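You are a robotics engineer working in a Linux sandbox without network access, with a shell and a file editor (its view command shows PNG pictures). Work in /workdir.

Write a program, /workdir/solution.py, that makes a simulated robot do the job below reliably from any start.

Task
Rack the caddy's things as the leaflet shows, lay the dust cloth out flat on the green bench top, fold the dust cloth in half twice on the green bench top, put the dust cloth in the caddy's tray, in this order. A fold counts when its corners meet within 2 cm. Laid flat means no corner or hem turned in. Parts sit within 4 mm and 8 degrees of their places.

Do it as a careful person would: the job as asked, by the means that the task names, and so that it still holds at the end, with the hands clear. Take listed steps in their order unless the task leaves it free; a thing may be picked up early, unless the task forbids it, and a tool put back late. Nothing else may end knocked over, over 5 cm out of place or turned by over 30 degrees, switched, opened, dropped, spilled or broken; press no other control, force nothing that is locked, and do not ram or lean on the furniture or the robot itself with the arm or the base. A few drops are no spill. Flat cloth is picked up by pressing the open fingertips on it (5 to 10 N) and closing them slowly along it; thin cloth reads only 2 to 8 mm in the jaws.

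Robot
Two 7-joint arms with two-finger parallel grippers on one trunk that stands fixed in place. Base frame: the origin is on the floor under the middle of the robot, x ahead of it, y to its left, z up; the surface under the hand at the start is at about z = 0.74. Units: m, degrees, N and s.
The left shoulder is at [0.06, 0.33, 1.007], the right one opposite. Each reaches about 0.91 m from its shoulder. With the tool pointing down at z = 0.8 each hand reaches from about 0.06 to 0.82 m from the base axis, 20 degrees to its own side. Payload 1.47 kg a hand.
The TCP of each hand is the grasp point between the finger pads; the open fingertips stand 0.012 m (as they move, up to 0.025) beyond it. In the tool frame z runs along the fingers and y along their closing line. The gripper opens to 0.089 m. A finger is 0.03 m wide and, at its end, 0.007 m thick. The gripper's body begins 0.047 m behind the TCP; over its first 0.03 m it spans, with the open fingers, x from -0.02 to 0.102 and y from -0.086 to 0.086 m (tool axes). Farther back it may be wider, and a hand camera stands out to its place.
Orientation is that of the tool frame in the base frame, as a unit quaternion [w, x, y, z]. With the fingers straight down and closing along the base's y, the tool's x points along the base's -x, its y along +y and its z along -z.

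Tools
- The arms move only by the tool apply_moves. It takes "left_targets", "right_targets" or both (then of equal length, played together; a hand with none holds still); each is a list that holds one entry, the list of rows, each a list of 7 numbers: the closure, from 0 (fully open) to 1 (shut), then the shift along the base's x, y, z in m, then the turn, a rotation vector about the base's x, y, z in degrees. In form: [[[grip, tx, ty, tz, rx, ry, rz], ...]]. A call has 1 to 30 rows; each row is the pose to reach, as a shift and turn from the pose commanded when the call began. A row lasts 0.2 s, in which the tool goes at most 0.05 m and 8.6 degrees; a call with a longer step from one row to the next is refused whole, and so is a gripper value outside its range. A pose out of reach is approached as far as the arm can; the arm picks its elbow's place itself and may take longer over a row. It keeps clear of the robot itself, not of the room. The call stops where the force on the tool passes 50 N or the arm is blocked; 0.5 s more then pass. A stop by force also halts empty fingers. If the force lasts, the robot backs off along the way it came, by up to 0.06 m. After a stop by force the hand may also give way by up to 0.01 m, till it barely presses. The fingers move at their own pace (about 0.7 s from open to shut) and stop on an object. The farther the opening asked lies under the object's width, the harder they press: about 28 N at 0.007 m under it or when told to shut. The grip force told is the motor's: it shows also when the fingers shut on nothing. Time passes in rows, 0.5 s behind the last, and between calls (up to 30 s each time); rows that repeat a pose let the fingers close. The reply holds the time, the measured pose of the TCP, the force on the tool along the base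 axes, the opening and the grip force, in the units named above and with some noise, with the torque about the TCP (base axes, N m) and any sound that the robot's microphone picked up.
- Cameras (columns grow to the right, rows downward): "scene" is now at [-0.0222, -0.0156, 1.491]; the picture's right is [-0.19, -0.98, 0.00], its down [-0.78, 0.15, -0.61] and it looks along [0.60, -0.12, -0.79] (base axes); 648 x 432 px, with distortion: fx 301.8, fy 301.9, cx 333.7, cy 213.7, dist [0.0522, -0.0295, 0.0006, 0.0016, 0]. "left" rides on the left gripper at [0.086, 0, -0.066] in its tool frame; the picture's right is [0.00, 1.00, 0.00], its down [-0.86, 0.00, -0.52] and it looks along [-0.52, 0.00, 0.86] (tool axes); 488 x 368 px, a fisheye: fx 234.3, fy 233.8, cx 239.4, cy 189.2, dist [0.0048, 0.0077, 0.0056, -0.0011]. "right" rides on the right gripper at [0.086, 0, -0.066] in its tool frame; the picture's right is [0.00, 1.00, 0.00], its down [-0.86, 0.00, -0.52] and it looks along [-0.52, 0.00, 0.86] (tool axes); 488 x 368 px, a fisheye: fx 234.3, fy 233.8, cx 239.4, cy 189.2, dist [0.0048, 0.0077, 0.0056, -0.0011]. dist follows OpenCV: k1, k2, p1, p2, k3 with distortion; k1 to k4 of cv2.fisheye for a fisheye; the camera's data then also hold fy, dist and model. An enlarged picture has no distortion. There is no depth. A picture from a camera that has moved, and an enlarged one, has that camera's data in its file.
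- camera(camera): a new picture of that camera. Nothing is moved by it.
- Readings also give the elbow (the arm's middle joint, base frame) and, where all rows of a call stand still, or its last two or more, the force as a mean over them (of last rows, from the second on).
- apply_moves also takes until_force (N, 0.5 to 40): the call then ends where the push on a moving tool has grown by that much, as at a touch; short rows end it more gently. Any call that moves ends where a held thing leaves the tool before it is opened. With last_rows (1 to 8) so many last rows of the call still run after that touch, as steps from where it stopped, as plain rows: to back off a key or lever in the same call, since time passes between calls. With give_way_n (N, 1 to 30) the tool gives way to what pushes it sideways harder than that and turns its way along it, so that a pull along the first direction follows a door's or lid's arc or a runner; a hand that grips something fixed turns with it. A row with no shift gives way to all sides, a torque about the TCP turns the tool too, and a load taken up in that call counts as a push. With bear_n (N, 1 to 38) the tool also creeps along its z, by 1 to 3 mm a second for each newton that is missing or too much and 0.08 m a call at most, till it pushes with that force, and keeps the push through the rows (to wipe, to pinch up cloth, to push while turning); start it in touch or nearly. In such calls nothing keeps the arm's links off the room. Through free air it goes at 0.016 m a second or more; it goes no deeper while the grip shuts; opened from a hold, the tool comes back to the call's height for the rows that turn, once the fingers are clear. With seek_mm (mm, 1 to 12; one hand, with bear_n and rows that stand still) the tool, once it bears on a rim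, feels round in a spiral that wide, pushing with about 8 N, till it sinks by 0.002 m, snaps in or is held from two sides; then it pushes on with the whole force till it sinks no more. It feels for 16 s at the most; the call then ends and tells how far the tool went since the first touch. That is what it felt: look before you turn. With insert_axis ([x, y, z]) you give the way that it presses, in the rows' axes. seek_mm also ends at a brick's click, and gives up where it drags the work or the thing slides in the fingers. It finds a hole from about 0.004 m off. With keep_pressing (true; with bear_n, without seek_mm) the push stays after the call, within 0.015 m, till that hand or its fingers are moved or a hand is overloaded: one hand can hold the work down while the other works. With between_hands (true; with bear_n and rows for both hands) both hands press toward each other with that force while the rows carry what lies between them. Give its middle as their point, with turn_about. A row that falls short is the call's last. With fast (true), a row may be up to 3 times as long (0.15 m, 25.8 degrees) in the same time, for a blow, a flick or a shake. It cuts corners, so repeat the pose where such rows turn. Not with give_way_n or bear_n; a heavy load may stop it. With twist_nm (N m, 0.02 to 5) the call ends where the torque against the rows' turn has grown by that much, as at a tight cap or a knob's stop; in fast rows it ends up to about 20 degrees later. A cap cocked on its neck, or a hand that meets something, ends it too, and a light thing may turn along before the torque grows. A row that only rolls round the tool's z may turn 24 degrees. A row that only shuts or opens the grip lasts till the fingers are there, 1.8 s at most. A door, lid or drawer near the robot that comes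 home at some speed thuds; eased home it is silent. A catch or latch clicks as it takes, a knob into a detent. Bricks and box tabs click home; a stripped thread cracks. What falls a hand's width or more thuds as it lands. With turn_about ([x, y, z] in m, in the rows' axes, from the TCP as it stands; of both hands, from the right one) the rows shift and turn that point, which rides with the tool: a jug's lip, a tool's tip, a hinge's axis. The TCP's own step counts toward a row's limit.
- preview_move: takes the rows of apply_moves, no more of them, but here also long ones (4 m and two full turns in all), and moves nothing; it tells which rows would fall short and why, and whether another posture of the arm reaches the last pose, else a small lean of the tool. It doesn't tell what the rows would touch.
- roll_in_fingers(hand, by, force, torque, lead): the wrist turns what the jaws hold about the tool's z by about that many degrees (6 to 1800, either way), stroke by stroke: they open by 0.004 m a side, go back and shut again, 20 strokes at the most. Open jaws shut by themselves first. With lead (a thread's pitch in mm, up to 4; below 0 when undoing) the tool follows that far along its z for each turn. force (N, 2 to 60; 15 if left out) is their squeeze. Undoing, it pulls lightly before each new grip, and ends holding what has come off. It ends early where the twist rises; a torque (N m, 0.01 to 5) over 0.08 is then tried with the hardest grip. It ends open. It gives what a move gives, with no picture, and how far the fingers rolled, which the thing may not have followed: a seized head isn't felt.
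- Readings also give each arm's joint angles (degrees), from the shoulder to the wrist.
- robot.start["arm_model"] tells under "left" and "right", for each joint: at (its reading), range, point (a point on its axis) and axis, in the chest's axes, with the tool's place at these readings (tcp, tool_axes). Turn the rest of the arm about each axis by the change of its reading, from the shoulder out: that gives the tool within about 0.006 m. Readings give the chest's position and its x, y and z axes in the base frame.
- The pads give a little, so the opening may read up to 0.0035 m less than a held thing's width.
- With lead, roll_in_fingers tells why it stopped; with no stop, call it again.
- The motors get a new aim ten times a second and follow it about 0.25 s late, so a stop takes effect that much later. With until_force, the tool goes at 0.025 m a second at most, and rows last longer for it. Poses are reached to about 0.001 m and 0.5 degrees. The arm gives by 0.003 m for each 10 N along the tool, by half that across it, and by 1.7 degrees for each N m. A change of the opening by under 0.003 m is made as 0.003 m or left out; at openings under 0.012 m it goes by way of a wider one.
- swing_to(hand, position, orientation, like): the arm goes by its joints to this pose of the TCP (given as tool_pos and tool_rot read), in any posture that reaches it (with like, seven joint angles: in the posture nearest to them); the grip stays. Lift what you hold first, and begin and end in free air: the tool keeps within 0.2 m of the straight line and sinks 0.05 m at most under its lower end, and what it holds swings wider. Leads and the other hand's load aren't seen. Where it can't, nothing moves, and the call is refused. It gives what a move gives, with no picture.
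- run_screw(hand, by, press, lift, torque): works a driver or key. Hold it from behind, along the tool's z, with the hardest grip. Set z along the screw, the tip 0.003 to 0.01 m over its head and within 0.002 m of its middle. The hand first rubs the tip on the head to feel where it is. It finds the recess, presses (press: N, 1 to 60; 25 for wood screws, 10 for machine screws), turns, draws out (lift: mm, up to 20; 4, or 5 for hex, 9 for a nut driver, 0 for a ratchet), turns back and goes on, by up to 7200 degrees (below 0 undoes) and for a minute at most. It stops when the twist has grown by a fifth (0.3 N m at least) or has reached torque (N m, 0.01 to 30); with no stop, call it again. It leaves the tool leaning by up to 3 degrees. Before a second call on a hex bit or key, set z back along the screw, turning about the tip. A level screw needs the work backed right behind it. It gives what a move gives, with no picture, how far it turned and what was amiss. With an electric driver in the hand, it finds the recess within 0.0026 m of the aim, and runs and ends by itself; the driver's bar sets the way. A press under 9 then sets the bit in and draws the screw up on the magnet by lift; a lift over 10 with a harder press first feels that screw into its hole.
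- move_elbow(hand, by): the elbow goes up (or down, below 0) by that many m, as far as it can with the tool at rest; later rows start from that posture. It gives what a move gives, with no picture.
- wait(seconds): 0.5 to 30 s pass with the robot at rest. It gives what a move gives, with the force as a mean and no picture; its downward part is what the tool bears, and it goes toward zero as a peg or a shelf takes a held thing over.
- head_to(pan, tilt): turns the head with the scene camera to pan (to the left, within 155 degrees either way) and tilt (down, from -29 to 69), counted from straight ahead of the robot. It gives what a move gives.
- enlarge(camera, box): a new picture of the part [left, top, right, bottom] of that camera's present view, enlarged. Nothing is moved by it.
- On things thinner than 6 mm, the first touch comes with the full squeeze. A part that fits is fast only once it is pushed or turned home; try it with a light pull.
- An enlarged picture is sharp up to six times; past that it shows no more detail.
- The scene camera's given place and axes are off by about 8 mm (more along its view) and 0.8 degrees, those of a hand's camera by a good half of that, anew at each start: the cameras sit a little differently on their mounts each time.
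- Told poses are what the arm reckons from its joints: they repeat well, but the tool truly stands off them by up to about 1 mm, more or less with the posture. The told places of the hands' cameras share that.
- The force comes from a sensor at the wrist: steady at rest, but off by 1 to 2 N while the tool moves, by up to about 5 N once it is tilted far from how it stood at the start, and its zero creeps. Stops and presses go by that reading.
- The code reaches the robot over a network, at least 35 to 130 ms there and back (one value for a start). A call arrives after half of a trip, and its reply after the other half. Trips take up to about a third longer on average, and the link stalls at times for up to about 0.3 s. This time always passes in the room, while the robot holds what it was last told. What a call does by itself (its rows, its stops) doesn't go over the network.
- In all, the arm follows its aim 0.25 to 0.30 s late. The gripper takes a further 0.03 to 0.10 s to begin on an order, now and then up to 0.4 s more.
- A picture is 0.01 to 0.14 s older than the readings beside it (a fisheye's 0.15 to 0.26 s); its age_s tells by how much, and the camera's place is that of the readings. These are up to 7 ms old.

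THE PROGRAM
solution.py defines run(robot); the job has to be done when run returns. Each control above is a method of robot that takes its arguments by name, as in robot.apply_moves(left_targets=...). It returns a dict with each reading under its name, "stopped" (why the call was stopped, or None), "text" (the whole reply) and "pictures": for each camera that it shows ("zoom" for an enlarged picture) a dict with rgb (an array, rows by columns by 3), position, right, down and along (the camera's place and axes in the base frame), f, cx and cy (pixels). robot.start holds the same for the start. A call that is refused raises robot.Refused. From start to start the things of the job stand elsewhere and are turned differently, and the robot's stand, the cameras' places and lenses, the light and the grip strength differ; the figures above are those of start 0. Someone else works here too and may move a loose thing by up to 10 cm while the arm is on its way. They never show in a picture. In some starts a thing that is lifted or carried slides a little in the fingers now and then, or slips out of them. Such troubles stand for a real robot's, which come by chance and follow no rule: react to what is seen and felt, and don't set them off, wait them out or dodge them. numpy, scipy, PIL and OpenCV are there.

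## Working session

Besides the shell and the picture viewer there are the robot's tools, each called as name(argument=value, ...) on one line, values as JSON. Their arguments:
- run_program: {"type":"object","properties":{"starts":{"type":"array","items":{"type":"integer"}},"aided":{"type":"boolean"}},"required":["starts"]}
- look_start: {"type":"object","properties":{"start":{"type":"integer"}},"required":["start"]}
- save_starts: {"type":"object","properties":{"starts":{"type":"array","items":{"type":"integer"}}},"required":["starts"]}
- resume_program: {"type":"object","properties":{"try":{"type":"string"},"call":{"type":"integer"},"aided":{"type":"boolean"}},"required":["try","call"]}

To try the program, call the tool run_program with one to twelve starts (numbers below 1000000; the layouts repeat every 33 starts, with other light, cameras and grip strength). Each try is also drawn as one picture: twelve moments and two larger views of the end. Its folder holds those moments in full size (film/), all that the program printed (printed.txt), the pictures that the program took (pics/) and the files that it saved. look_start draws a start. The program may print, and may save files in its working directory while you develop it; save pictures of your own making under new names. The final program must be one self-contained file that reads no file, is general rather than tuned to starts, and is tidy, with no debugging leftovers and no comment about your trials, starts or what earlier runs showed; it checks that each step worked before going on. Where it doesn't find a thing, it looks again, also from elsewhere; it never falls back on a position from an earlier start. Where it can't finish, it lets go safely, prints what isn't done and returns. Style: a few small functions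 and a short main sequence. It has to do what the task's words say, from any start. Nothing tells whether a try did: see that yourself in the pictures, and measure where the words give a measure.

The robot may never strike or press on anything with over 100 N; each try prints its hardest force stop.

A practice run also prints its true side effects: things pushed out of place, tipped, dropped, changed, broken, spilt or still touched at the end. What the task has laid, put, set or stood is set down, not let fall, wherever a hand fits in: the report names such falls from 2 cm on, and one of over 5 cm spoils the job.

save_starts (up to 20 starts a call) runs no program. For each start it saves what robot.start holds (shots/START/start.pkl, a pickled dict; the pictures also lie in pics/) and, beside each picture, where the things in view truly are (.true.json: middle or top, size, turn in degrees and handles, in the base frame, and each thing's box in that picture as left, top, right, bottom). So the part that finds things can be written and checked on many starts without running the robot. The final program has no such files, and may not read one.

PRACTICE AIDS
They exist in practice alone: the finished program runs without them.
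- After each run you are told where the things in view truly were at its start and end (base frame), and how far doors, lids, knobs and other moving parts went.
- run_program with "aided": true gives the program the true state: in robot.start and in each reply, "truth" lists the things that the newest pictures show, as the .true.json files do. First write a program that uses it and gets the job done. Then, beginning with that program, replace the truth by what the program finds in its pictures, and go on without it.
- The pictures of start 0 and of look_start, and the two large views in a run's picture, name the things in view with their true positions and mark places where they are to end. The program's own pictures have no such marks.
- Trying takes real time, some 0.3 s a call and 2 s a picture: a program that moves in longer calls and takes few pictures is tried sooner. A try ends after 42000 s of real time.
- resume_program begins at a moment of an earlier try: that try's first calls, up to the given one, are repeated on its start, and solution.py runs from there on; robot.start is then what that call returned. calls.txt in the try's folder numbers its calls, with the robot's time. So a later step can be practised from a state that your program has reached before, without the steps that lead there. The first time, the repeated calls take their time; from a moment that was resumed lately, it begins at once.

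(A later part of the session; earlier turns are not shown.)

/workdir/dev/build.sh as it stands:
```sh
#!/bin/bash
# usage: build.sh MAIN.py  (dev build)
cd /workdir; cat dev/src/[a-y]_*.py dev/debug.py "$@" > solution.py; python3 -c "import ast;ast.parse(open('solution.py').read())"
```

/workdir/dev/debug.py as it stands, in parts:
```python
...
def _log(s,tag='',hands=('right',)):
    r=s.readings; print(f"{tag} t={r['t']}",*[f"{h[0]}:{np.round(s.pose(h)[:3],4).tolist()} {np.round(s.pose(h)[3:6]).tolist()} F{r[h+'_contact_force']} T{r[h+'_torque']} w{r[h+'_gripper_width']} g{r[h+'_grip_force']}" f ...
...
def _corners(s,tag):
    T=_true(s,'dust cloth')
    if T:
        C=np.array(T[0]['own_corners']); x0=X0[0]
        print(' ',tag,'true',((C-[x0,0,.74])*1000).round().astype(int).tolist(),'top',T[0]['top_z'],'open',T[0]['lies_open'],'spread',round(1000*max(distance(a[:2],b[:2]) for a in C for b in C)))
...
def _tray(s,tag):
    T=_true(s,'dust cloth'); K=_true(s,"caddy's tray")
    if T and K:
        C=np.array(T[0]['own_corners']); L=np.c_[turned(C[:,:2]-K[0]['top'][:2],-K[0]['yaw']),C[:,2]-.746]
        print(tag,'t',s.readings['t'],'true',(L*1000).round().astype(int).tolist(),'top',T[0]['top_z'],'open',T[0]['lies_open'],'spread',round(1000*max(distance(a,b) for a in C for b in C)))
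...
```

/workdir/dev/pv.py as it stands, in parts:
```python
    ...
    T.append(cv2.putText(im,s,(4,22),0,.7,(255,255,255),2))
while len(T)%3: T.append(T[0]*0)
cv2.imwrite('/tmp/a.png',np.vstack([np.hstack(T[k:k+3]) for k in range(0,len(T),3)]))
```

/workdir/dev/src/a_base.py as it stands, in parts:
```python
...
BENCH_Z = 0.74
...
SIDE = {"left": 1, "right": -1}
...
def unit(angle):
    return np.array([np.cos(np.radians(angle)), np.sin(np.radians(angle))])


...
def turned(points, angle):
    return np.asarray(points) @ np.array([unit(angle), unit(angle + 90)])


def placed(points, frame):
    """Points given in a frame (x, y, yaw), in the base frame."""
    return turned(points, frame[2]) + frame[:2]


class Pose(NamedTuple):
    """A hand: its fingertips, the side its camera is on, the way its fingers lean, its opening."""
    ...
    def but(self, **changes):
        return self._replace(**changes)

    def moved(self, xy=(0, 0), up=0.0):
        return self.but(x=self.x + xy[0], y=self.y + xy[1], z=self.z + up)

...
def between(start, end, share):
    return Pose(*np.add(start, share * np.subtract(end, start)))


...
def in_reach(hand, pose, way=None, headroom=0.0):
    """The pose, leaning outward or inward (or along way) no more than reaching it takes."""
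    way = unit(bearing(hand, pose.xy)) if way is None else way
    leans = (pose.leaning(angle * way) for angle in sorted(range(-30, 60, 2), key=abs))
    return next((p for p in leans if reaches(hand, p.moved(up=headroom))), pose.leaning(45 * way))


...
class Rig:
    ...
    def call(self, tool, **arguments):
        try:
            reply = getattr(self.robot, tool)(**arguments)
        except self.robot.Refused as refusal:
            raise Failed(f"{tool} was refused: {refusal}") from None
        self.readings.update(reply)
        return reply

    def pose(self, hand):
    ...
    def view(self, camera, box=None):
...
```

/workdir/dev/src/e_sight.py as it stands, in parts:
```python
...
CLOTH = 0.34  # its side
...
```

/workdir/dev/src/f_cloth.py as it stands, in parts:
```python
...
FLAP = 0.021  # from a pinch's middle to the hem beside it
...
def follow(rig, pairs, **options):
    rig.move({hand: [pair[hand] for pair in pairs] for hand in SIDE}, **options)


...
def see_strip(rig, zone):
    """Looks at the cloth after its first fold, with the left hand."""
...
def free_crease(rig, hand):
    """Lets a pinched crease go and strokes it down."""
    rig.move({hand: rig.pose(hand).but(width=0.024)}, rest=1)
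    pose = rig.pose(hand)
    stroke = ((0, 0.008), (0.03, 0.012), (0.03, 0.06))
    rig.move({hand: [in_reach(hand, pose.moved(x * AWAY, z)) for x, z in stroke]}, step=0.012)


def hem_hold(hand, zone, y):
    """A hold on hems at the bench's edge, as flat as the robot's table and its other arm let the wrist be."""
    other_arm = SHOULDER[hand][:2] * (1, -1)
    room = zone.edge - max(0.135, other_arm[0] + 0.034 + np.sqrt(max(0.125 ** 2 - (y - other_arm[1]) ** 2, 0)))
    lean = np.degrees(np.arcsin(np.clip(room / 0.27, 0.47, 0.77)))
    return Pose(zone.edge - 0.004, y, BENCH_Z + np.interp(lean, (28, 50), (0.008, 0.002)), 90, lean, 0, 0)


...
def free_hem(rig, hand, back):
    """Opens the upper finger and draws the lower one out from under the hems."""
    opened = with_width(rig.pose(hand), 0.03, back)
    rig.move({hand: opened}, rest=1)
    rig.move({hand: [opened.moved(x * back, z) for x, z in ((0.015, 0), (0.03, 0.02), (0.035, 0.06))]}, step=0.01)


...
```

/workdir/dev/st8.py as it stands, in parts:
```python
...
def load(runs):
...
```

View /tmp/a.png

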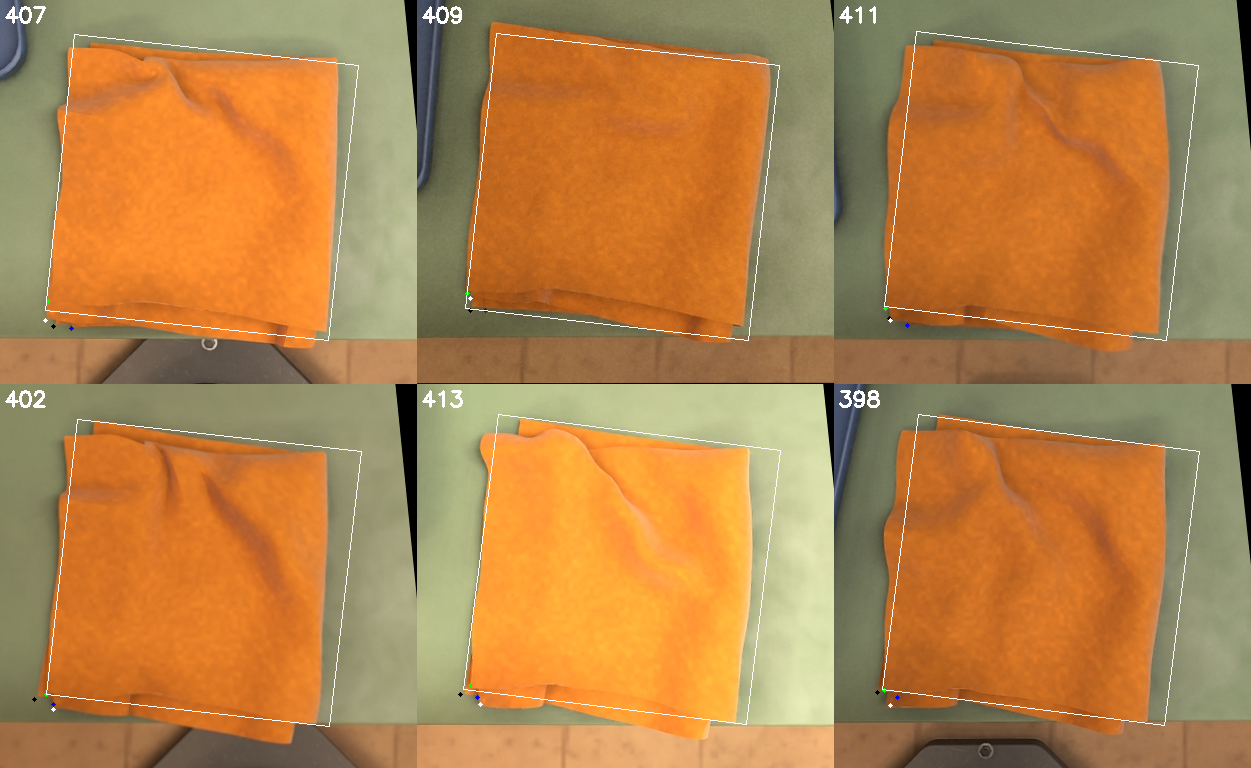

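```bash
cd /workdir; cat dev/kc.sh; cat > dev/m_048.py <<'E'

STARTS=[561+k for k in (1,3,5,8,10,12,15,18,21,24,27,30)]
K=STARTS.index(START) if START in STARTS else int(os.environ.get('K',0))
VARIANT=['a','b','c','d'][K%4]
SH=(0.02,0.1,0.25,0.5,0.6,0.75,0.9,0.97,1,1); TU=(0.08,0.3,0.45,0.5,0.7,0.9,1,1,1,1)
N0=(25,65,110,130,125,103,60,30,16,16); N1=(25,65,110,130,126,108,72,48,34,16)
F1=(22,52,80,95,88,68,38,24,16,16); F2=(20,47,70,82,74,54,28,19,16,16)
ZN,ZF={'a':(N0,F1),'b':(N0,F2),'c':(N1,F1),'d':(N1,F2)}[VARIANT]
def look(rig,tag):
    rig.call('enlarge',camera='scene',box=[100,100,548,400]); _corners(rig,'K '+tag)
def fold_again(rig, zone, strip):
    way = strip[2]
    see_strip(rig, zone)
    grip_hem(rig, "left", hem_hold("left", zone, placed((0, FLAP - CLOTH / 2), strip)[1]))
    near, far = rig.pose("left"), rig.pose("right").but(lean_x=0, lean_y=0)

    def mirrored(pose, spring):
        return (*placed(turned(pose.xy - strip[:2], -way) * (1, -1) + spring, strip), BENCH_Z)

    near_goal = Pose(*mirrored(near, (0.004, 0.001)), 270 + 2 * way, *min(near.lean_x, 38) * unit(2 * way), 0)
    far_goal = Pose(*mirrored(far, (-0.001, -0.005)), far.yaw - 180, width=0)

    def pair(share, turn, zn, zf):
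        left, right = (between(a, b, share).but(z=BENCH_Z + z / 1000, yaw=between(a, b, turn).yaw)
                       for a, b, z in ((near, near_goal, zn), (far, far_goal, zf)))
        slack = 0.012 * np.sin(np.pi * turn) + (zn - zf) ** 2 / 248e3
        return {"left": left, "right": in_reach("right", right.moved(-slack * unit(way)))}

    keys = [pair(*key) for key in zip(SH, TU, ZN, ZF)]
    for a, b, tag in ((0, 4, 's0.5'), (4, 7, 's0.9'), (7, 10, 's1')):
        follow(rig, keys[a:b], step=0.02, roll=True); look(rig, tag)
    rig.view('left'); _log(rig, 'AT', SIDE)
    check_cloth_held(rig, SIDE)
    free_crease(rig, "right"); look(rig, 'crease'); rig.view('left')
    free_hem(rig, "left", -unit(way))
_gh=grip_hem
def grip_hem(rig,hand,hold):
    _gh(rig,hand,hold)
    if hand=='right': look(rig,'grip2')
_cc=check_cloth_held
def check_cloth_held(rig,hands):
    who=sys._getframe(1).f_code.co_name
    if who=='lay_packet': rig.view('right'); _tray(rig,'K laid')
    _cc(rig,hands)
E
sed -n 1,200p dev/kcheck.py | tail -45
```

```text
#!/bin/bash
cd /workdir/dev; seq 0 32 | xargs -P8 -n1 ./py kcheck.py /workdir/dev/pc.py 2>&1| grep -v "bad 0\|PRESS\|call 7 \|push_back\|VARIANT\|^[A-Z0-9]*$\|^zone\|^foot\|^nudged\|^taut\|^strip\|^RACKED" | cut -c1-110 | sed 's/call [0-9]*//; s/[0-9]* t [0-9]* calls.*/-/' | sort | uniq -c | sort -rn | head -${1:-12}
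"""Kinematic check of solution.py with perception stubbed by the given patch file."""
import sys,os; sys.path.insert(0,'/workdir/dev')
from fake import *
for i in map(int,sys.argv[2:]):
    os.makedirs(f'/tmp/f/start{i}',exist_ok=True);os.chdir(f'/tmp/f/start{i}');ns={};exec(open('/workdir/solution.py').read(),ns);f=Fake(i);ns['F']=f;exec(open(sys.argv[1]).read(),ns);ns['run'](f);print(i,'t',round(f.r['t']),'calls',f.calls,'bad',f.bad)
```

```bash
cd /workdir; dev/build.sh dev/m_048.py; K=3 timeout 550 dev/kc.sh
```

```text
      4 -
      2 UNREACHABLE  right [0.818 0.1   0.752] 0.01 [ 48. 109. -95.  27.  -2.  20.  19.]
      1 UNREACHABLE  right [0.818 0.1   0.752] 0.01 [ 48. 108. -94.  27.  -4.  20.  20.]
      1 UNREACHABLE  left [0.269 0.113 0.791] 0.005 [  1. -25.  61. 179. -10.  -6. -31.]
      1 ARMS CLOSE  0.13 ['grip_hem', 'swing', 'swing_to']
      1 ARMS CLOSE  0.129 ['grip_hem', 'swing', 'swing_to']
      1 ARMS CLOSE  0.122 ['grip_hem', 'swing', 'swing_to']
      1 ARMS CLOSE  0.122 ['fold_again', 'grip_hem', 'grip_hem']
      1    in free_hem fold_again 8
```

run_program(starts=[562,564,566,569,571,573,576,579,582,585,588,591], aided=true)

```text
start 562: the program ran to its end; ended at 460 s after 250 calls; force stops 0; side effects: none; picture: runs/048_start562/film.png
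truly, at the start (base frame, m): blue tester pot middle [0.573, -0.278, 0.774], turned -121.0 degrees; green tester pot middle [0.699, -0.352, 0.774], turned -121.0 degrees; red tester pot middle [0.625, -0.478, 0.774], turned -121.0 degrees; roller sleeve middle [0.562, -0.441, 0.796], turned 149.0 degrees; roller sleeve middle [0.499, -0.403, 0.796], turned 149.0 degrees; yellow edging tape middle [0.634, -0.398, 0.758], turned 149.0 degrees; purple edging tape middle [0.565, -0.357, 0.758], turned 149.0 degrees; sanding sponge middle [0.636, -0.315, 0.783], turned 59.0 degrees; dust cloth middle [0.593, 0.341, 0.757], its own corners [[0.716, 0.437, 0.745], [0.506, 0.453, 0.745], [0.458, 0.255, 0.755], [0.684, 0.23, 0.745]], 42% lying open; green bench top top [0.721, 0.03, 0.74], turned -90.0 degrees; caddy's tray top [0.599, -0.378, 0.746], turned 149.0 degrees
truly, at the end (base frame, m): blue tester pot middle [0.587, -0.542, 0.774], turned -39.0 degrees; green tester pot middle [0.525, -0.506, 0.774], turned -41.0 degrees; red tester pot middle [0.463, -0.469, 0.774], turned -77.0 degrees; roller sleeve middle [0.418, -0.507, 0.816], turned 149.0 degrees; roller sleeve middle [0.574, -0.599, 0.816], turned 149.0 degrees; yellow edging tape middle [0.528, -0.572, 0.778], turned 123.0 degrees; purple edging tape middle [0.527, -0.571, 0.802], turned 144.0 degrees; sanding sponge middle [0.47, -0.538, 0.783], turned -31.0 degrees; dust cloth middle [0.603, -0.37, 0.753], its own corners [[0.569, -0.266, 0.747], [0.565, -0.273, 0.75], [0.563, -0.278, 0.752], [0.572, -0.276, 0.753]], 24% lying open; green bench top top [0.721, 0.03, 0.74], turned -90.0 degrees; caddy's tray top [0.599, -0.378, 0.746], turned 149.0 degrees

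start 564: the program ran to its end; ended at 518 s after 283 calls; force stops 0; side effects: none; picture: runs/048_start564/film.png
truly, at the start (base frame, m): blue tester pot middle [0.771, -0.338, 0.774], turned 156.0 degrees; green tester pot middle [0.711, -0.471, 0.774], turned 156.0 degrees; red tester pot middle [0.578, -0.412, 0.774], turned 156.0 degrees; roller sleeve middle [0.608, -0.345, 0.796], turned 66.0 degrees; roller sleeve middle [0.637, -0.279, 0.796], turned 66.0 degrees; yellow edging tape middle [0.658, -0.412, 0.758], turned 66.0 degrees; purple edging tape middle [0.691, -0.338, 0.758], turned 66.0 degrees; sanding sponge middle [0.741, -0.404, 0.783], turned -24.0 degrees; dust cloth middle [0.586, 0.356, 0.757], its own corners [[0.717, 0.442, 0.745], [0.509, 0.475, 0.745], [0.445, 0.281, 0.755], [0.668, 0.238, 0.745]], 43% lying open; green bench top top [0.721, 0.08, 0.74], turned -90.0 degrees; cloth tray middle [0.586, 0.354, 0.748], turned -100.0 degrees
truly, at the end (base frame, m): blue tester pot middle [0.511, -0.383, 0.774], turned 71.0 degrees; green tester pot middle [0.54, -0.317, 0.774], turned 79.0 degrees; red tester pot middle [0.568, -0.251, 0.774], turned 160.0 degrees; roller sleeve middle [0.452, -0.376, 0.816], turned 77.0 degrees; roller sleeve middle [0.524, -0.212, 0.816], turned 69.0 degrees; yellow edging tape middle [0.473, -0.327, 0.778], turned 114.0 degrees; purple edging tape middle [0.473, -0.327, 0.802], turned 85.0 degrees; sanding sponge middle [0.5, -0.267, 0.783], turned 67.0 degrees; dust cloth middle [0.693, -0.374, 0.755], its own corners [[0.791, -0.332, 0.747], [0.785, -0.329, 0.75], [0.776, -0.326, 0.753], [0.78, -0.339, 0.753]], 25% lying open; green bench top top [0.721, 0.08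, 0.74], turned -90.0 degrees; caddy's tray top [0.674, -0.375, 0.746], turned 66.0 degrees

start 566: the program ran to its end; ended at 554 s after 308 calls; force stops 0; side effects: none; picture: runs/048_start566/film.png
truly, at the start (base frame, m): blue tester pot middle [0.785, -0.399, 0.774], turned 158.0 degrees; green tester pot middle [0.731, -0.534, 0.774], turned 158.0 degrees; red tester pot middle [0.595, -0.481, 0.774], turned 158.0 degrees; roller sleeve middle [0.622, -0.413, 0.796], turned 68.0 degrees; roller sleeve middle [0.649, -0.345, 0.796], turned 68.0 degrees; yellow edging tape middle [0.675, -0.477, 0.758], turned 68.0 degrees; purple edging tape middle [0.705, -0.402, 0.758], turned 68.0 degrees; sanding sponge middle [0.758, -0.467, 0.783], turned -22.0 degrees; dust cloth middle [0.604, 0.392, 0.757], its own corners [[0.714, 0.502, 0.745], [0.504, 0.492, 0.745], [0.481, 0.29, 0.755], [0.708, 0.293, 0.745]], 42% lying open; green bench top top [0.671, 0.03, 0.74], turned -90.0 degrees; leaflet middle [0.799, 0.004, 0.873], turned -86.0 degrees; cloth tray middle [0.604, 0.389, 0.748], turned -88.0 degrees
truly, at the end (base frame, m): blue tester pot middle [0.521, -0.451, 0.774], turned 69.0 degrees; green tester pot middle [0.547, -0.384, 0.774], turned 79.0 degrees; red tester pot middle [0.575, -0.318, 0.774], turned 96.0 degrees; roller sleeve middle [0.531, -0.281, 0.816], turned 69.0 degrees; roller sleeve middle [0.462, -0.446, 0.816], turned 67.0 degrees; yellow edging tape middle [0.482, -0.396, 0.778], turned 108.0 degrees; purple edging tape middle [0.482, -0.395, 0.802], turned 88.0 degrees; sanding sponge middle [0.506, -0.335, 0.783], turned 68.0 degrees; dust cloth middle [0.686, -0.439, 0.754], its own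 corners [[0.779, -0.391, 0.747], [0.766, -0.386, 0.749], [0.783, -0.389, 0.748], [0.788, -0.392, 0.75]], 26% lying open; green bench top top [0.671, 0.03, 0.74], turned -90.0 degrees; caddy's tray top [0.685, -0.44, 0.746], turned 68.0 degrees

start 569: the program ran to its end; ended at 523 s after 275 calls; force stops 0; side effects: none; picture: runs/048_start569/film.png
truly, at the start (base frame, m): blue tester pot middle [0.546, -0.115, 0.774], turned -100.0 degrees; green tester pot middle [0.69, -0.14, 0.774], turned -100.0 degrees; red tester pot middle [0.665, -0.284, 0.774], turned -100.0 degrees; roller sleeve middle [0.593, -0.272, 0.796], turned 170.0 degrees; roller sleeve middle [0.521, -0.259, 0.796], turned 170.0 degrees; yellow edging tape middle [0.645, -0.206, 0.758], turned 170.0 degrees; purple edging tape middle [0.566, -0.193, 0.758], turned 170.0 degrees; sanding sponge middle [0.618, -0.128, 0.783], turned 80.0 degrees; dust cloth middle [0.656, 0.343, 0.757], its own corners [[0.741, 0.474, 0.745], [0.537, 0.421, 0.745], [0.556, 0.218, 0.755], [0.778, 0.268, 0.745]], 42% lying open; green bench top top [0.771, -0.02, 0.74], turned -90.0 degrees; caddy's tray top [0.606, -0.2, 0.746], turned 170.0 degrees; paint caddy middle [0.596, -0.256, 0.775], turned 170.0 degrees
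truly, at the end (base frame, m): blue tester pot middle [0.648, -0.361, 0.774], turned -6.0 degrees; green tester pot middle [0.58, -0.349, 0.774], turned -18.0 degrees; red tester pot middle [0.509, -0.335, 0.774], turned -51.0 degrees; roller sleeve middle [0.481, -0.387, 0.816], turned 171.0 degrees; roller sleeve middle [0.657, -0.419, 0.816], turned 173.0 degrees; yellow edging tape middle [0.604, -0.411, 0.778], turned 143.0 degrees; purple edging tape middle [0.603, -0.41, 0.802], turned 172.0 degrees; sanding sponge middle [0.54, -0.399, 0.783], turned -11.0 degrees; dust cloth middle [0.608, -0.186, 0.757], its own corners [[0.538, -0.106, 0.747], [0.535, -0.114, 0.749], [0.538, -0.138, 0.763], [0.536, -0.124, 0.764]], 21% lying open; green bench top top [0.771, -0.02, 0.74], turned -90.0 degrees; caddy's tray top [0.605, -0.202, 0.746], turned 170.0 degrees

start 571: the program ran to its end; ended at 499 s after 261 calls; force stops 0; side effects: none; picture: runs/048_start571/film.png
truly, at the start (base frame, m): blue tester pot middle [0.452, -0.516, 0.774], turned -1.0 degrees; green tester pot middle [0.454, -0.37, 0.774], turned -1.0 degrees; red tester pot middle [0.6, -0.372, 0.774], turned -1.0 degrees; roller sleeve middle [0.599, -0.445, 0.796], turned -91.0 degrees; roller sleeve middle [0.598, -0.518, 0.796], turned -91.0 degrees; yellow edging tape middle [0.527, -0.404, 0.758], turned -91.0 degrees; purple edging tape middle [0.526, -0.484, 0.758], turned -91.0 degrees; sanding sponge middle [0.453, -0.443, 0.783], turned 179.0 degrees; dust cloth middle [0.587, 0.28, 0.757], its own corners [[0.711, 0.376, 0.745], [0.501, 0.393, 0.745], [0.452, 0.195, 0.755], [0.678, 0.169, 0.745]], 42% lying open; green bench top top [0.721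, -0.02, 0.74], turned -90.0 degrees; caddy's tray top [0.526, -0.444, 0.746], turned -91.0 degrees; cloth tray middle [0.587, 0.278, 0.748], turned -96.0 degrees; leaflet middle [0.862, -0.042, 0.873], turned -93.0 degrees; paint caddy middle [0.583, -0.445, 0.775], turned -91.0 degrees
truly, at the end (base frame, m): blue tester pot middle [0.673, -0.375, 0.774], turned -83.0 degrees; green tester pot middle [0.672, -0.448, 0.774], turned -84.0 degrees; red tester pot middle [0.671, -0.521, 0.774], turned -23.0 degrees; roller sleeve middle [0.731, -0.359, 0.816], turned -93.0 degrees; roller sleeve middle [0.727, -0.54, 0.816], turned -94.0 degrees; yellow edging tape middle [0.729, -0.413, 0.778], turned -44.0 degrees; purple edging tape middle [0.73, -0.414, 0.802], turned -73.0 degrees; sanding sponge middle [0.729, -0.479, 0.783], turned 89.0 degrees; dust cloth middle [0.524, -0.434, 0.753], its own corners [[0.447, -0.359, 0.747], [0.446, -0.366, 0.748], [0.443, -0.366, 0.75], [0.444, -0.36, 0.753]], 25% lying open; green bench top top [0.721, -0.02, 0.74], turned -90.0 degrees; caddy's tray top [0.526, -0.445, 0.746], turned -91.0 degrees

start 573: the program ran to its end; ended at 514 s after 260 calls; force stops 0; side effects: none; picture: runs/048_start573/film.png
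truly, at the start (base frame, m): blue tester pot middle [0.621, -0.763, 0.774], turned 63.0 degrees; green tester pot middle [0.49, -0.697, 0.774], turned 63.0 degrees; red tester pot middle [0.556, -0.567, 0.774], turned 63.0 degrees; roller sleeve middle [0.621, -0.6, 0.796], turned -27.0 degrees; roller sleeve middle [0.686, -0.633, 0.796], turned -27.0 degrees; yellow edging tape middle [0.553, -0.647, 0.758], turned -27.0 degrees; purple edging tape middle [0.624, -0.683, 0.758], turned -27.0 degrees; sanding sponge middle [0.556, -0.73, 0.783], turned -117.0 degrees; dust cloth middle [0.605, 0.165, 0.757], its own corners [[0.709, 0.282, 0.745], [0.5, 0.261, 0.745], [0.487, 0.057, 0.755], [0.714, 0.072, 0.745]], 42% lying open; green bench top top [0.721, -0.12, 0.74], turned -90.0 degrees; caddy's tray top [0.588, -0.665, 0.746], turned -27.0 degrees; paint caddy middle [0.614, -0.614, 0.775], turned -27.0 degrees
truly, at the end (base frame, m): blue tester pot middle [0.585, -0.501, 0.774], turned -25.0 degrees; green tester pot middle [0.651, -0.53, 0.774], turned -15.0 degrees; red tester pot middle [0.716, -0.563, 0.774], turned 39.0 degrees; roller sleeve middle [0.594, -0.441, 0.816], turned -30.0 degrees; roller sleeve middle [0.756, -0.52, 0.816], turned -25.0 degrees; yellow edging tape middle [0.643, -0.464, 0.778], turned 24.0 degrees; purple edging tape middle [0.643, -0.464, 0.802], turned -6.0 degrees; sanding sponge middle [0.702, -0.492, 0.783], turned -26.0 degrees; dust cloth middle [0.59, -0.646, 0.753], its own corners [[0.548, -0.542, 0.747], [0.546, -0.55, 0.749], [0.558, -0.565, 0.75], [0.56, -0.568, 0.756]], 26% lying open; green bench top top [0.721, -0.12, 0.74], turned -90.0 degrees; caddy's tray top [0.588, -0.664, 0.746], turned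 -26.0 degrees

start 576: the program ran to its end; ended at 524 s after 276 calls; force stops 0; side effects: none; picture: runs/048_start576/film.png
truly, at the start (base frame, m): blue tester pot middle [0.752, -0.393, 0.774], turned -179.0 degrees; green tester pot middle [0.754, -0.539, 0.774], turned -179.0 degrees; red tester pot middle [0.608, -0.541, 0.774], turned -179.0 degrees; roller sleeve middle [0.607, -0.468, 0.796], turned 91.0 degrees; roller sleeve middle [0.606, -0.395, 0.796], turned 91.0 degrees; yellow edging tape middle [0.681, -0.507, 0.758], turned 91.0 degrees; purple edging tape middle [0.679, -0.427, 0.758], turned 91.0 degrees; sanding sponge middle [0.753, -0.466, 0.783], turned 1.0 degrees; dust cloth middle [0.623, 0.201, 0.757], its own corners [[0.721, 0.322, 0.745], [0.513, 0.29, 0.745], [0.511, 0.086, 0.755], [0.737, 0.114, 0.745]], 43% lying open; green bench top top [0.771, -0.12, 0.74], turned -90.0 degrees; caddy's tray top [0.68, -0.467, 0.746], turned 91.0 degrees; cloth tray middle [0.623, 0.198, 0.748], turned -82.0 degrees; paint caddy middle [0.623, -0.468, 0.775], turned 91.0 degrees
truly, at the end (base frame, m): blue tester pot middle [0.527, -0.536, 0.774], turned -93.0 degrees; green tester pot middle [0.528, -0.465, 0.774], turned -101.0 degrees; red tester pot middle [0.529, -0.394, 0.774], turned -137.0 degrees; roller sleeve middle [0.474, -0.375, 0.816], turned 87.0 degrees; roller sleeve middle [0.471, -0.554, 0.816], turned 86.0 degrees; yellow edging tape middle [0.47, -0.5, 0.778], turned 67.0 degrees; purple edging tape middle [0.47, -0.5, 0.802], turned 83.0 degrees; sanding sponge middle [0.471, -0.436, 0.783], turned -91.0 degrees; dust cloth middle [0.696, -0.47, 0.755], its own corners [[0.748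, -0.377, 0.751], [0.739, -0.379, 0.755], [0.754, -0.393, 0.747], [0.764, -0.397, 0.747]], 23% lying open; green bench top top [0.771, -0.12, 0.74], turned -90.0 degrees; caddy's tray top [0.676, -0.467, 0.746], turned 89.0 degrees

start 579: the program ran to its end; ended at 529 s after 289 calls; force stops 0; side effects: none; picture: runs/048_start579/film.png
truly, at the start (base frame, m): blue tester pot middle [0.545, -0.002, 0.774], turned -88.0 degrees; green tester pot middle [0.69, 0.004, 0.774], turned -88.0 degrees; red tester pot middle [0.697, -0.142, 0.774], turned -88.0 degrees; roller sleeve middle [0.624, -0.145, 0.796], turned -178.0 degrees; roller sleeve middle [0.551, -0.148, 0.796], turned -178.0 degrees; yellow edging tape middle [0.661, -0.07, 0.758], turned -178.0 degrees; purple edging tape middle [0.581, -0.074, 0.758], turned -178.0 degrees; sanding sponge middle [0.618, 0.001, 0.783], turned 92.0 degrees; dust cloth middle [0.691, 0.281, 0.757], its own corners [[0.827, 0.359, 0.745], [0.621, 0.404, 0.745], [0.546, 0.215, 0.755], [0.766, 0.158, 0.745]], 42% lying open; green bench top top [0.821, 0.03, 0.74], turned -90.0 degrees; caddy's tray top [0.621, -0.072, 0.746], turned -178.0 degrees; paint caddy middle [0.623, -0.129, 0.775], turned -178.0 degrees; cloth tray middle [0.691, 0.279, 0.748], turned -104.0 degrees
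truly, at the end (base frame, m): blue tester pot middle [0.693, -0.219, 0.774], turned -3.0 degrees; green tester pot middle [0.621, -0.221, 0.774], turned -3.0 degrees; red tester pot middle [0.551, -0.224, 0.774], turned -36.0 degrees; roller sleeve middle [0.534, -0.28, 0.816], turned -174.0 degrees; roller sleeve middle [0.713, -0.273, 0.816], turned 176.0 degrees; yellow edging tape middle [0.659, -0.277, 0.778], turned 153.0 degrees; purple edging tape middle [0.658, -0.276, 0.802], turned 178.0 degrees; sanding sponge middle [0.595, -0.279, 0.783], turned 2.0 degrees; dust cloth middle [0.607, -0.054, 0.755], its own corners [[0.523, 0.014, 0.747], [0.532, 0.014, 0.749], [0.54, 0.015, 0.751], [0.534, 0.022, 0.752]], 24% lying open; green bench top top [0.821, 0.03, 0.74], turned -90.0 degrees; caddy's tray top [0.617, -0.073, 0.746], turned -178.0 degrees

start 582: the program ran to its end; ended at 555 s after 301 calls; force stops 0; side effects: none; picture: runs/048_start582/film.png
truly, at the start (base frame, m): blue tester pot middle [0.635, -0.641, 0.774], turned 32.0 degrees; green tester pot middle [0.556, -0.518, 0.774], turned 32.0 degrees; red tester pot middle [0.68, -0.44, 0.774], turned 32.0 degrees; roller sleeve middle [0.719, -0.501, 0.796], turned -58.0 degrees; roller sleeve middle [0.758, -0.563, 0.796], turned -58.0 degrees; yellow edging tape middle [0.636, -0.506, 0.758], turned -58.0 degrees; purple edging tape middle [0.679, -0.574, 0.758], turned -58.0 degrees; sanding sponge middle [0.595, -0.579, 0.783], turned -148.0 degrees; dust cloth middle [0.609, 0.321, 0.757], its own corners [[0.723, 0.427, 0.745], [0.513, 0.425, 0.745], [0.482, 0.224, 0.755], [0.71, 0.219, 0.745]], 42% lying open; green bench top top [0.771, -0.02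, 0.74], turned -90.0 degrees; caddy's tray top [0.657, -0.54, 0.746], turned -58.0 degrees
truly, at the end (base frame, m): blue tester pot middle [0.735, -0.399, 0.774], turned -54.0 degrees; green tester pot middle [0.775, -0.459, 0.774], turned -46.0 degrees; red tester pot middle [0.814, -0.519, 0.774], turned 31.0 degrees; roller sleeve middle [0.773, -0.353, 0.816], turned -52.0 degrees; roller sleeve middle [0.872, -0.504, 0.816], turned -53.0 degrees; yellow edging tape middle [0.803, -0.398, 0.778], turned 5.0 degrees; purple edging tape middle [0.803, -0.398, 0.802], turned -39.0 degrees; sanding sponge middle [0.838, -0.453, 0.783], turned -57.0 degrees; dust cloth middle [0.661, -0.536, 0.755], its own corners [[0.674, -0.428, 0.747], [0.669, -0.434, 0.751], [0.663, -0.433, 0.755], [0.669, -0.436, 0.755]], 22% lying open; green bench top top [0.771, -0.02, 0.74], turned -90.0 degrees; caddy's tray top [0.653, -0.54, 0.746], turned -57.0 degrees

start 585: the program ran to its end; ended at 493 s after 259 calls; force stops 0; side effects: none; picture: runs/048_start585/film.png
truly, at the start (base frame, m): blue tester pot middle [0.62, -0.74, 0.774], turned 59.0 degrees; green tester pot middle [0.495, -0.665, 0.774], turned 59.0 degrees; red tester pot middle [0.57, -0.54, 0.774], turned 59.0 degrees; roller sleeve middle [0.632, -0.577, 0.796], turned -31.0 degrees; roller sleeve middle [0.695, -0.614, 0.796], turned -31.0 degrees; yellow edging tape middle [0.561, -0.619, 0.758], turned -31.0 degrees; purple edging tape middle [0.629, -0.66, 0.758], turned -31.0 degrees; sanding sponge middle [0.558, -0.702, 0.783], turned -121.0 degrees; dust cloth middle [0.733, 0.254, 0.757], its own corners [[0.849, 0.359, 0.745], [0.639, 0.36, 0.745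], [0.605, 0.159, 0.755], [0.833, 0.15, 0.745]], 42% lying open; green bench top top [0.771, -0.12, 0.74], turned -90.0 degrees; caddy's tray top [0.595, -0.64, 0.746], turned -31.0 degrees; cloth tray middle [0.734, 0.252, 0.748], turned -91.0 degrees
truly, at the end (base frame, m): blue tester pot middle [0.604, -0.474, 0.774], turned -29.0 degrees; green tester pot middle [0.666, -0.511, 0.774], turned -20.0 degrees; red tester pot middle [0.728, -0.547, 0.774], turned 35.0 degrees; roller sleeve middle [0.616, -0.417, 0.816], turned -28.0 degrees; roller sleeve middle [0.772, -0.507, 0.816], turned -29.0 degrees; yellow edging tape middle [0.663, -0.443, 0.778], turned 21.0 degrees; purple edging tape middle [0.663, -0.444, 0.802], turned -12.0 degrees; sanding sponge middle [0.72, -0.476, 0.783], turned -30.0 degrees; dust cloth middle [0.59, -0.615, 0.756], its own corners [[0.548, -0.517, 0.747], [0.549, -0.523, 0.749], [0.56, -0.524, 0.749], [0.553, -0.527, 0.754]], 22% lying open; green bench top top [0.771, -0.12, 0.74], turned -90.0 degrees; caddy's tray top [0.594, -0.639, 0.746], turned -30.0 degrees

start 588: the program ran to its end; ended at 511 s after 266 calls; force stops 0; side effects: none; picture: runs/048_start588/film.png
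truly, at the start (base frame, m): blue tester pot middle [0.552, -0.232, 0.774], turned -120.0 degrees; green tester pot middle [0.679, -0.304, 0.774], turned -120.0 degrees; red tester pot middle [0.607, -0.431, 0.774], turned -120.0 degrees; roller sleeve middle [0.543, -0.395, 0.796], turned 150.0 degrees; roller sleeve middle [0.48, -0.359, 0.796], turned 150.0 degrees; yellow edging tape middle [0.614, -0.351, 0.758], turned 150.0 degrees; purple edging tape middle [0.544, -0.311, 0.758], turned 150.0 degrees; sanding sponge middle [0.615, -0.268, 0.783], turned 60.0 degrees; dust cloth middle [0.653, 0.314, 0.757], its own corners [[0.779, 0.406, 0.745], [0.569, 0.428, 0.745], [0.516, 0.231, 0.755], [0.742, 0.2, 0.745]], 43% lying open; green bench top top [0.671, -0.02, 0.74], turned -90.0 degrees; caddy's tray top [0.579, -0.331, 0.746], turned 150.0 degrees; paint caddy middle [0.551, -0.381, 0.775], turned 150.0 degrees; cloth tray middle [0.653, 0.311, 0.748], turned -97.0 degrees
truly, at the end (base frame, m): blue tester pot middle [0.57, -0.497, 0.774], turned -31.0 degrees; green tester pot middle [0.509, -0.462, 0.774], turned -41.0 degrees; red tester pot middle [0.446, -0.426, 0.774], turned -77.0 degrees; roller sleeve middle [0.403, -0.465, 0.816], turned 150.0 degrees; roller sleeve middle [0.559, -0.555, 0.816], turned 150.0 degrees; yellow edging tape middle [0.512, -0.529, 0.778], turned 126.0 degrees; purple edging tape middle [0.512, -0.529, 0.802], turned 145.0 degrees; sanding sponge middle [0.455, -0.497, 0.783], turned -30.0 degrees; dust cloth middle [0.582, -0.33, 0.751], its own corners [[0.553, -0.219, 0.747], [0.547, -0.226, 0.749], [0.548, -0.219, 0.75], [0.548, -0.229, 0.752]], 27% lying open; green bench top top [0.671, -0.02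, 0.74], turned -90.0 degrees; caddy's tray top [0.581, -0.333, 0.746], turned 150.0 degrees

start 591: the program ran to its end; ended at 512 s after 280 calls; force stops 0; side effects: none; picture: runs/048_start591/film.png
truly, at the start (base frame, m): blue tester pot middle [0.819, -0.493, 0.774], turned 131.0 degrees; green tester pot middle [0.709, -0.59, 0.774], turned 131.0 degrees; red tester pot middle [0.613, -0.48, 0.774], turned 131.0 degrees; roller sleeve middle [0.668, -0.432, 0.796], turned 41.0 degrees; roller sleeve middle [0.723, -0.384, 0.796], turned 41.0 degrees; yellow edging tape middle [0.686, -0.513, 0.758], turned 41.0 degrees; purple edging tape middle [0.746, -0.46, 0.758], turned 41.0 degrees; sanding sponge middle [0.764, -0.542, 0.783], turned -49.0 degrees; dust cloth middle [0.573, 0.283, 0.757], its own corners [[0.652, 0.418, 0.745], [0.451, 0.356, 0.745], [0.479, 0.154, 0.755], [0.698, 0.213, 0.745]], 43% lying open; green bench top top [0.671, 0.03, 0.74], turned -90.0 degrees; caddy's tray top [0.716, -0.487, 0.746], turned 41.0 degrees; cloth tray middle [0.573, 0.281, 0.748], turned -74.0 degrees
truly, at the end (base frame, m): blue tester pot middle [0.559, -0.425, 0.774], turned 48.0 degrees; green tester pot middle [0.613, -0.377, 0.774], turned 58.0 degrees; red tester pot middle [0.667, -0.328, 0.774], turned 109.0 degrees; roller sleeve middle [0.51, -0.396, 0.816], turned 37.0 degrees; roller sleeve middle [0.643, -0.275, 0.816], turned 43.0 degrees; yellow edging tape middle [0.549, -0.359, 0.778], turned 96.0 degrees; purple edging tape middle [0.549, -0.359, 0.802], turned 66.0 degrees; sanding sponge middle [0.597, -0.314, 0.783], turned -138.0 degrees; dust cloth middle [0.709, -0.48, 0.753], its own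 corners [[0.599, -0.482, 0.749], [0.605, -0.488, 0.75], [0.599, -0.487, 0.752], [0.602, -0.482, 0.753]], 26% lying open; green bench top top [0.671, 0.03, 0.74], turned -90.0 degrees; caddy's tray top [0.712, -0.486, 0.746], turned 42.0 degrees
```

```bash
cd /workdir; dev/py sa.py 048 -v | head -12; cat > dev/sb.py <<'E'
import sys,glob,re,json,numpy as np
g=lambda l:np.array(json.loads(re.search(r'true (\[\[.*?\]\])',l)[1]),float)
f=lambda v:'%d,%d'%tuple(np.round(v[:2]))
O=[]
for d in sorted(glob.glob(f'/workdir/runs/{sys.argv[1]}_start*')):
    L=open(d+'/log.txt').read().split('\n')
    if 'FOLD2' not in L: continue
    y=float([l for l in L if l.startswith('zone')][0].split()[2])*1000
    b=[k for k,l in enumerate(L) if l.startswith('strip')][0]; S=g([l for l in L[b:] if ' true [[' in l][0])-[0,y,0]
    s=f"{L[0][8:]} {d[-3:]} S L{f(S[:2].mean(0))} a{f(S[0]-S[1])} R{f(S[2:].mean(0))} b{f(S[3]-S[2])} slide"
    for l in L:
        m=re.match(r'\s*K (s[0-9.]+|crease) ',l)
        if m: s+=' '+f((g(l)-[0,y,0]-S)[:2].mean(0))
    l=[l for l in L[:L.index('FOLD2')] if l.startswith('seen')][-1]; t=[l for l in L[:L.index('FOLD2')] if ' true [[' in l][-1]
    F=g(t)-[0,y,0]
    O.append(s+f" F c1 {f(F[1])} c2 {f(F[2])} c3 {f(F[3])} "+re.search(r'size \[(.*?)\]',l)[1].replace('.','').replace(' ','x')+' h%d'%round(1000*(float(re.search(r'top (\S+)',t)[1])-.74)))
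print('\n'.join(sorted(O)))
E
dev/py sb.py 048; sed -i 's/len(T)%3/len(T)%4/; s/T\[k:k+3\]/T[k:k+4]/; s/len(T),3)/len(T),4)/; s/\.0006/.00075/; s#/\.6)#/.75)#g' dev/pv.py; dev/py pv.py 048 562,564,566,569,571,573,576,579,582,585,588,591
```

```text
048/562 a F 2,10 -4,-8 2,-2 | P 1,10 -4,-7 2,0 | I 0,9 1,-5 7,2 =21 15
048/571 a F 3,8 -8,-4 -3,1 | P 3,8 -7,-4 -4,2 | I 1,7 -3,0 -2,6 =17 9
048/582 a F 1,8 -9,-6 -2,-3 | P 1,8 -8,-7 -2,-4 | I -2,7 -4,-5 2,-1 =17 15
048/564 b F 1,7 5,-15 8,-9 | P 1,7 6,-9 9,-2 | I 0,7 3,-10 12,0 =23 17
048/573 b F 1,9 9,-9 15,-17 | P 2,9 10,-6 13,-6 | I -1,8 18,-7 21,-10 =31 30
048/585 b F 0,9 3,-6 4,-2 | P 0,9 5,-3 2,-4 | I -3,5 10,6 6,-1 =17 14
048/566 c F 3,9 -9,-3 -6,1 | P 3,10 -2,16 0,19 | I 0,14 -4,17 -3,22 =18 23
048/576 c F 2,7 9,-2 14,7 | P 2,8 11,7 16,20 | I -2,9 13,14 17,24 =17 32
048/588 c F 4,10 -7,1 0,-3 | P 3,11 -7,3 -1,-1 | I 3,8 -2,7 3,-2 =15 12
048/569 d F 4,8 -4,-34 -8,-28 | P 3,7 -2,-33 -7,-22 | I 3,7 8,-25 4,-12 =43 36
048/579 d F 2,8 -2,-4 8,3 | P 1,8 -2,1 -2,2 | I -9,1 8,2 2,8 =19 17
048/591 d F 1,9 -11,-3 -4,-1 | P 0,9 -11,-3 -6,0 | I 0,8 -4,5 1,6 =17 9
a 562 S L15,188 a2,10 R-27,-146 b0,1 slide 1,2 1,3 0,5 -4,5 F c1 11,188 c2 7,180 c3 13,186 167x156 h27
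a 571 S L15,187 a2,8 R-29,-149 b0,4 slide 1,2 2,4 2,5 -1,5 F c1 13,188 c2 5,184 c3 10,189 169x160 h27
a 582 S L13,188 a2,7 R-30,-149 b2,4 slide 4,8 4,8 2,8 -2,8 F c1 11,192 c2 2,186 c3 9,189 172x148 h29
b 564 S L15,186 a2,7 R-25,-150 b-2,2 slide 2,4 3,6 2,6 -18,0 F c1 -2,183 c2 3,168 c3 6,174 165x152 h40
b 573 S L8,185 a1,10 R-27,-152 b4,3 slide 4,5 2,8 12,18 -8,12 F c1 0,192 c2 9,183 c3 15,175 165x149 h40
b 585 S L12,186 a1,10 R-28,-150 b-1,1 slide 4,8 4,8 2,8 -10,4 F c1 0,185 c2 3,179 c3 4,183 165x141 h34
c 566 S L8,185 a2,11 R-32,-151 b1,4 slide 3,6 4,6 4,6 3,6 F c1 11,188 c2 2,185 c3 5,189 174x154 h36
c 576 S L10,186 a2,7 R-27,-149 b2,0 slide 2,4 2,4 2,5 -18,-5 F c1 -8,178 c2 1,176 c3 6,185 170x161 h33
c 588 S L18,188 a3,11 R-21,-150 b2,5 slide 2,2 2,4 2,4 2,4 F c1 18,187 c2 11,188 c3 18,184 169x162 h29
d 569 S L13,188 a4,8 R-27,-148 b4,0 slide 2,5 2,6 12,14 -2,16 F c1 10,200 c2 6,166 c3 2,172 164x148 h31
d 579 S L13,184 a2,7 R-25,-151 b6,-2 slide 2,5 2,5 10,12 -4,8 F c1 7,188 c2 5,184 c3 15,191 163x140 h47
d 591 S L8,186 a1,9 R-28,-151 b2,4 slide 3,6 8,12 11,13 7,12 F c1 15,194 c2 4,191 c3 11,193 168x162 h25
```

View /tmp/a.png

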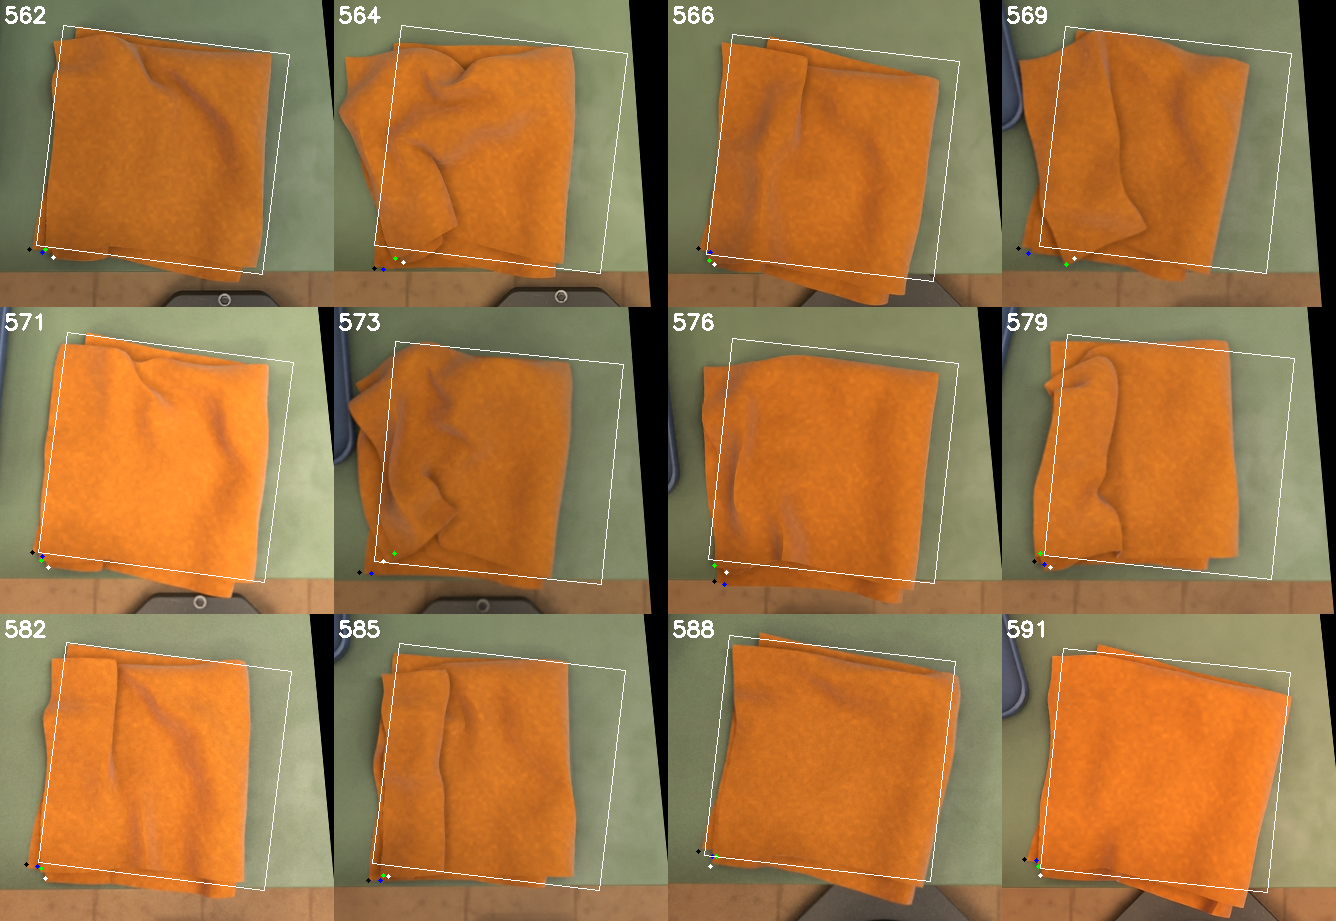

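```bash
cd /workdir; cat > dev/fz.py <<'E'
"""fz.py RUN starts: the head's pictures during the second fold, and the left hand's at its end"""
import cv2,numpy as np,glob,sys,json
rows=[]
for s in sys.argv[2].split(','):
    d=f'/workdir/runs/{sys.argv[1]}_start{s}/pics/'
    P=[p for p in sorted(glob.glob(d+'*_zoom.png')) if json.load(open(p[:-3]+'json'))['position'][2]>1.4]
    P=P[-5:-1]
    im=cv2.imread(P[-1]); h=cv2.cvtColor(im,cv2.COLOR_BGR2HSV)
    m=cv2.morphologyEx(((h[...,0]>8)&(h[...,0]<22)&(h[...,1]>185)&(h[...,2]>80)).astype(np.uint8),cv2.MORPH_OPEN,np.ones((7,7)))
    n,l,st,c=cv2.connectedComponentsWithStats(m); c=c[1+st[1:,4].argmax()]
    T=[cv2.resize(cv2.getRectSubPix(cv2.imread(p),(170,170),(c[0]+5,c[1]-15)),(300,300),interpolation=cv2.INTER_CUBIC) for p in P[:3]]
    Q=[p for p in sorted(glob.glob(d+'*_left.png')) if json.load(open(p[:-3]+'json'))['position'][2]<0.93]
    rows.append(np.hstack(T+[cv2.imread(Q[-2])[:300,60:400]]))
cv2.imwrite('/tmp/a.png',np.clip(np.vstack(rows)*1.25,0,255).astype(np.uint8))
E
dev/py fz.py 048 585,582,588
```

```text
(no output)
```

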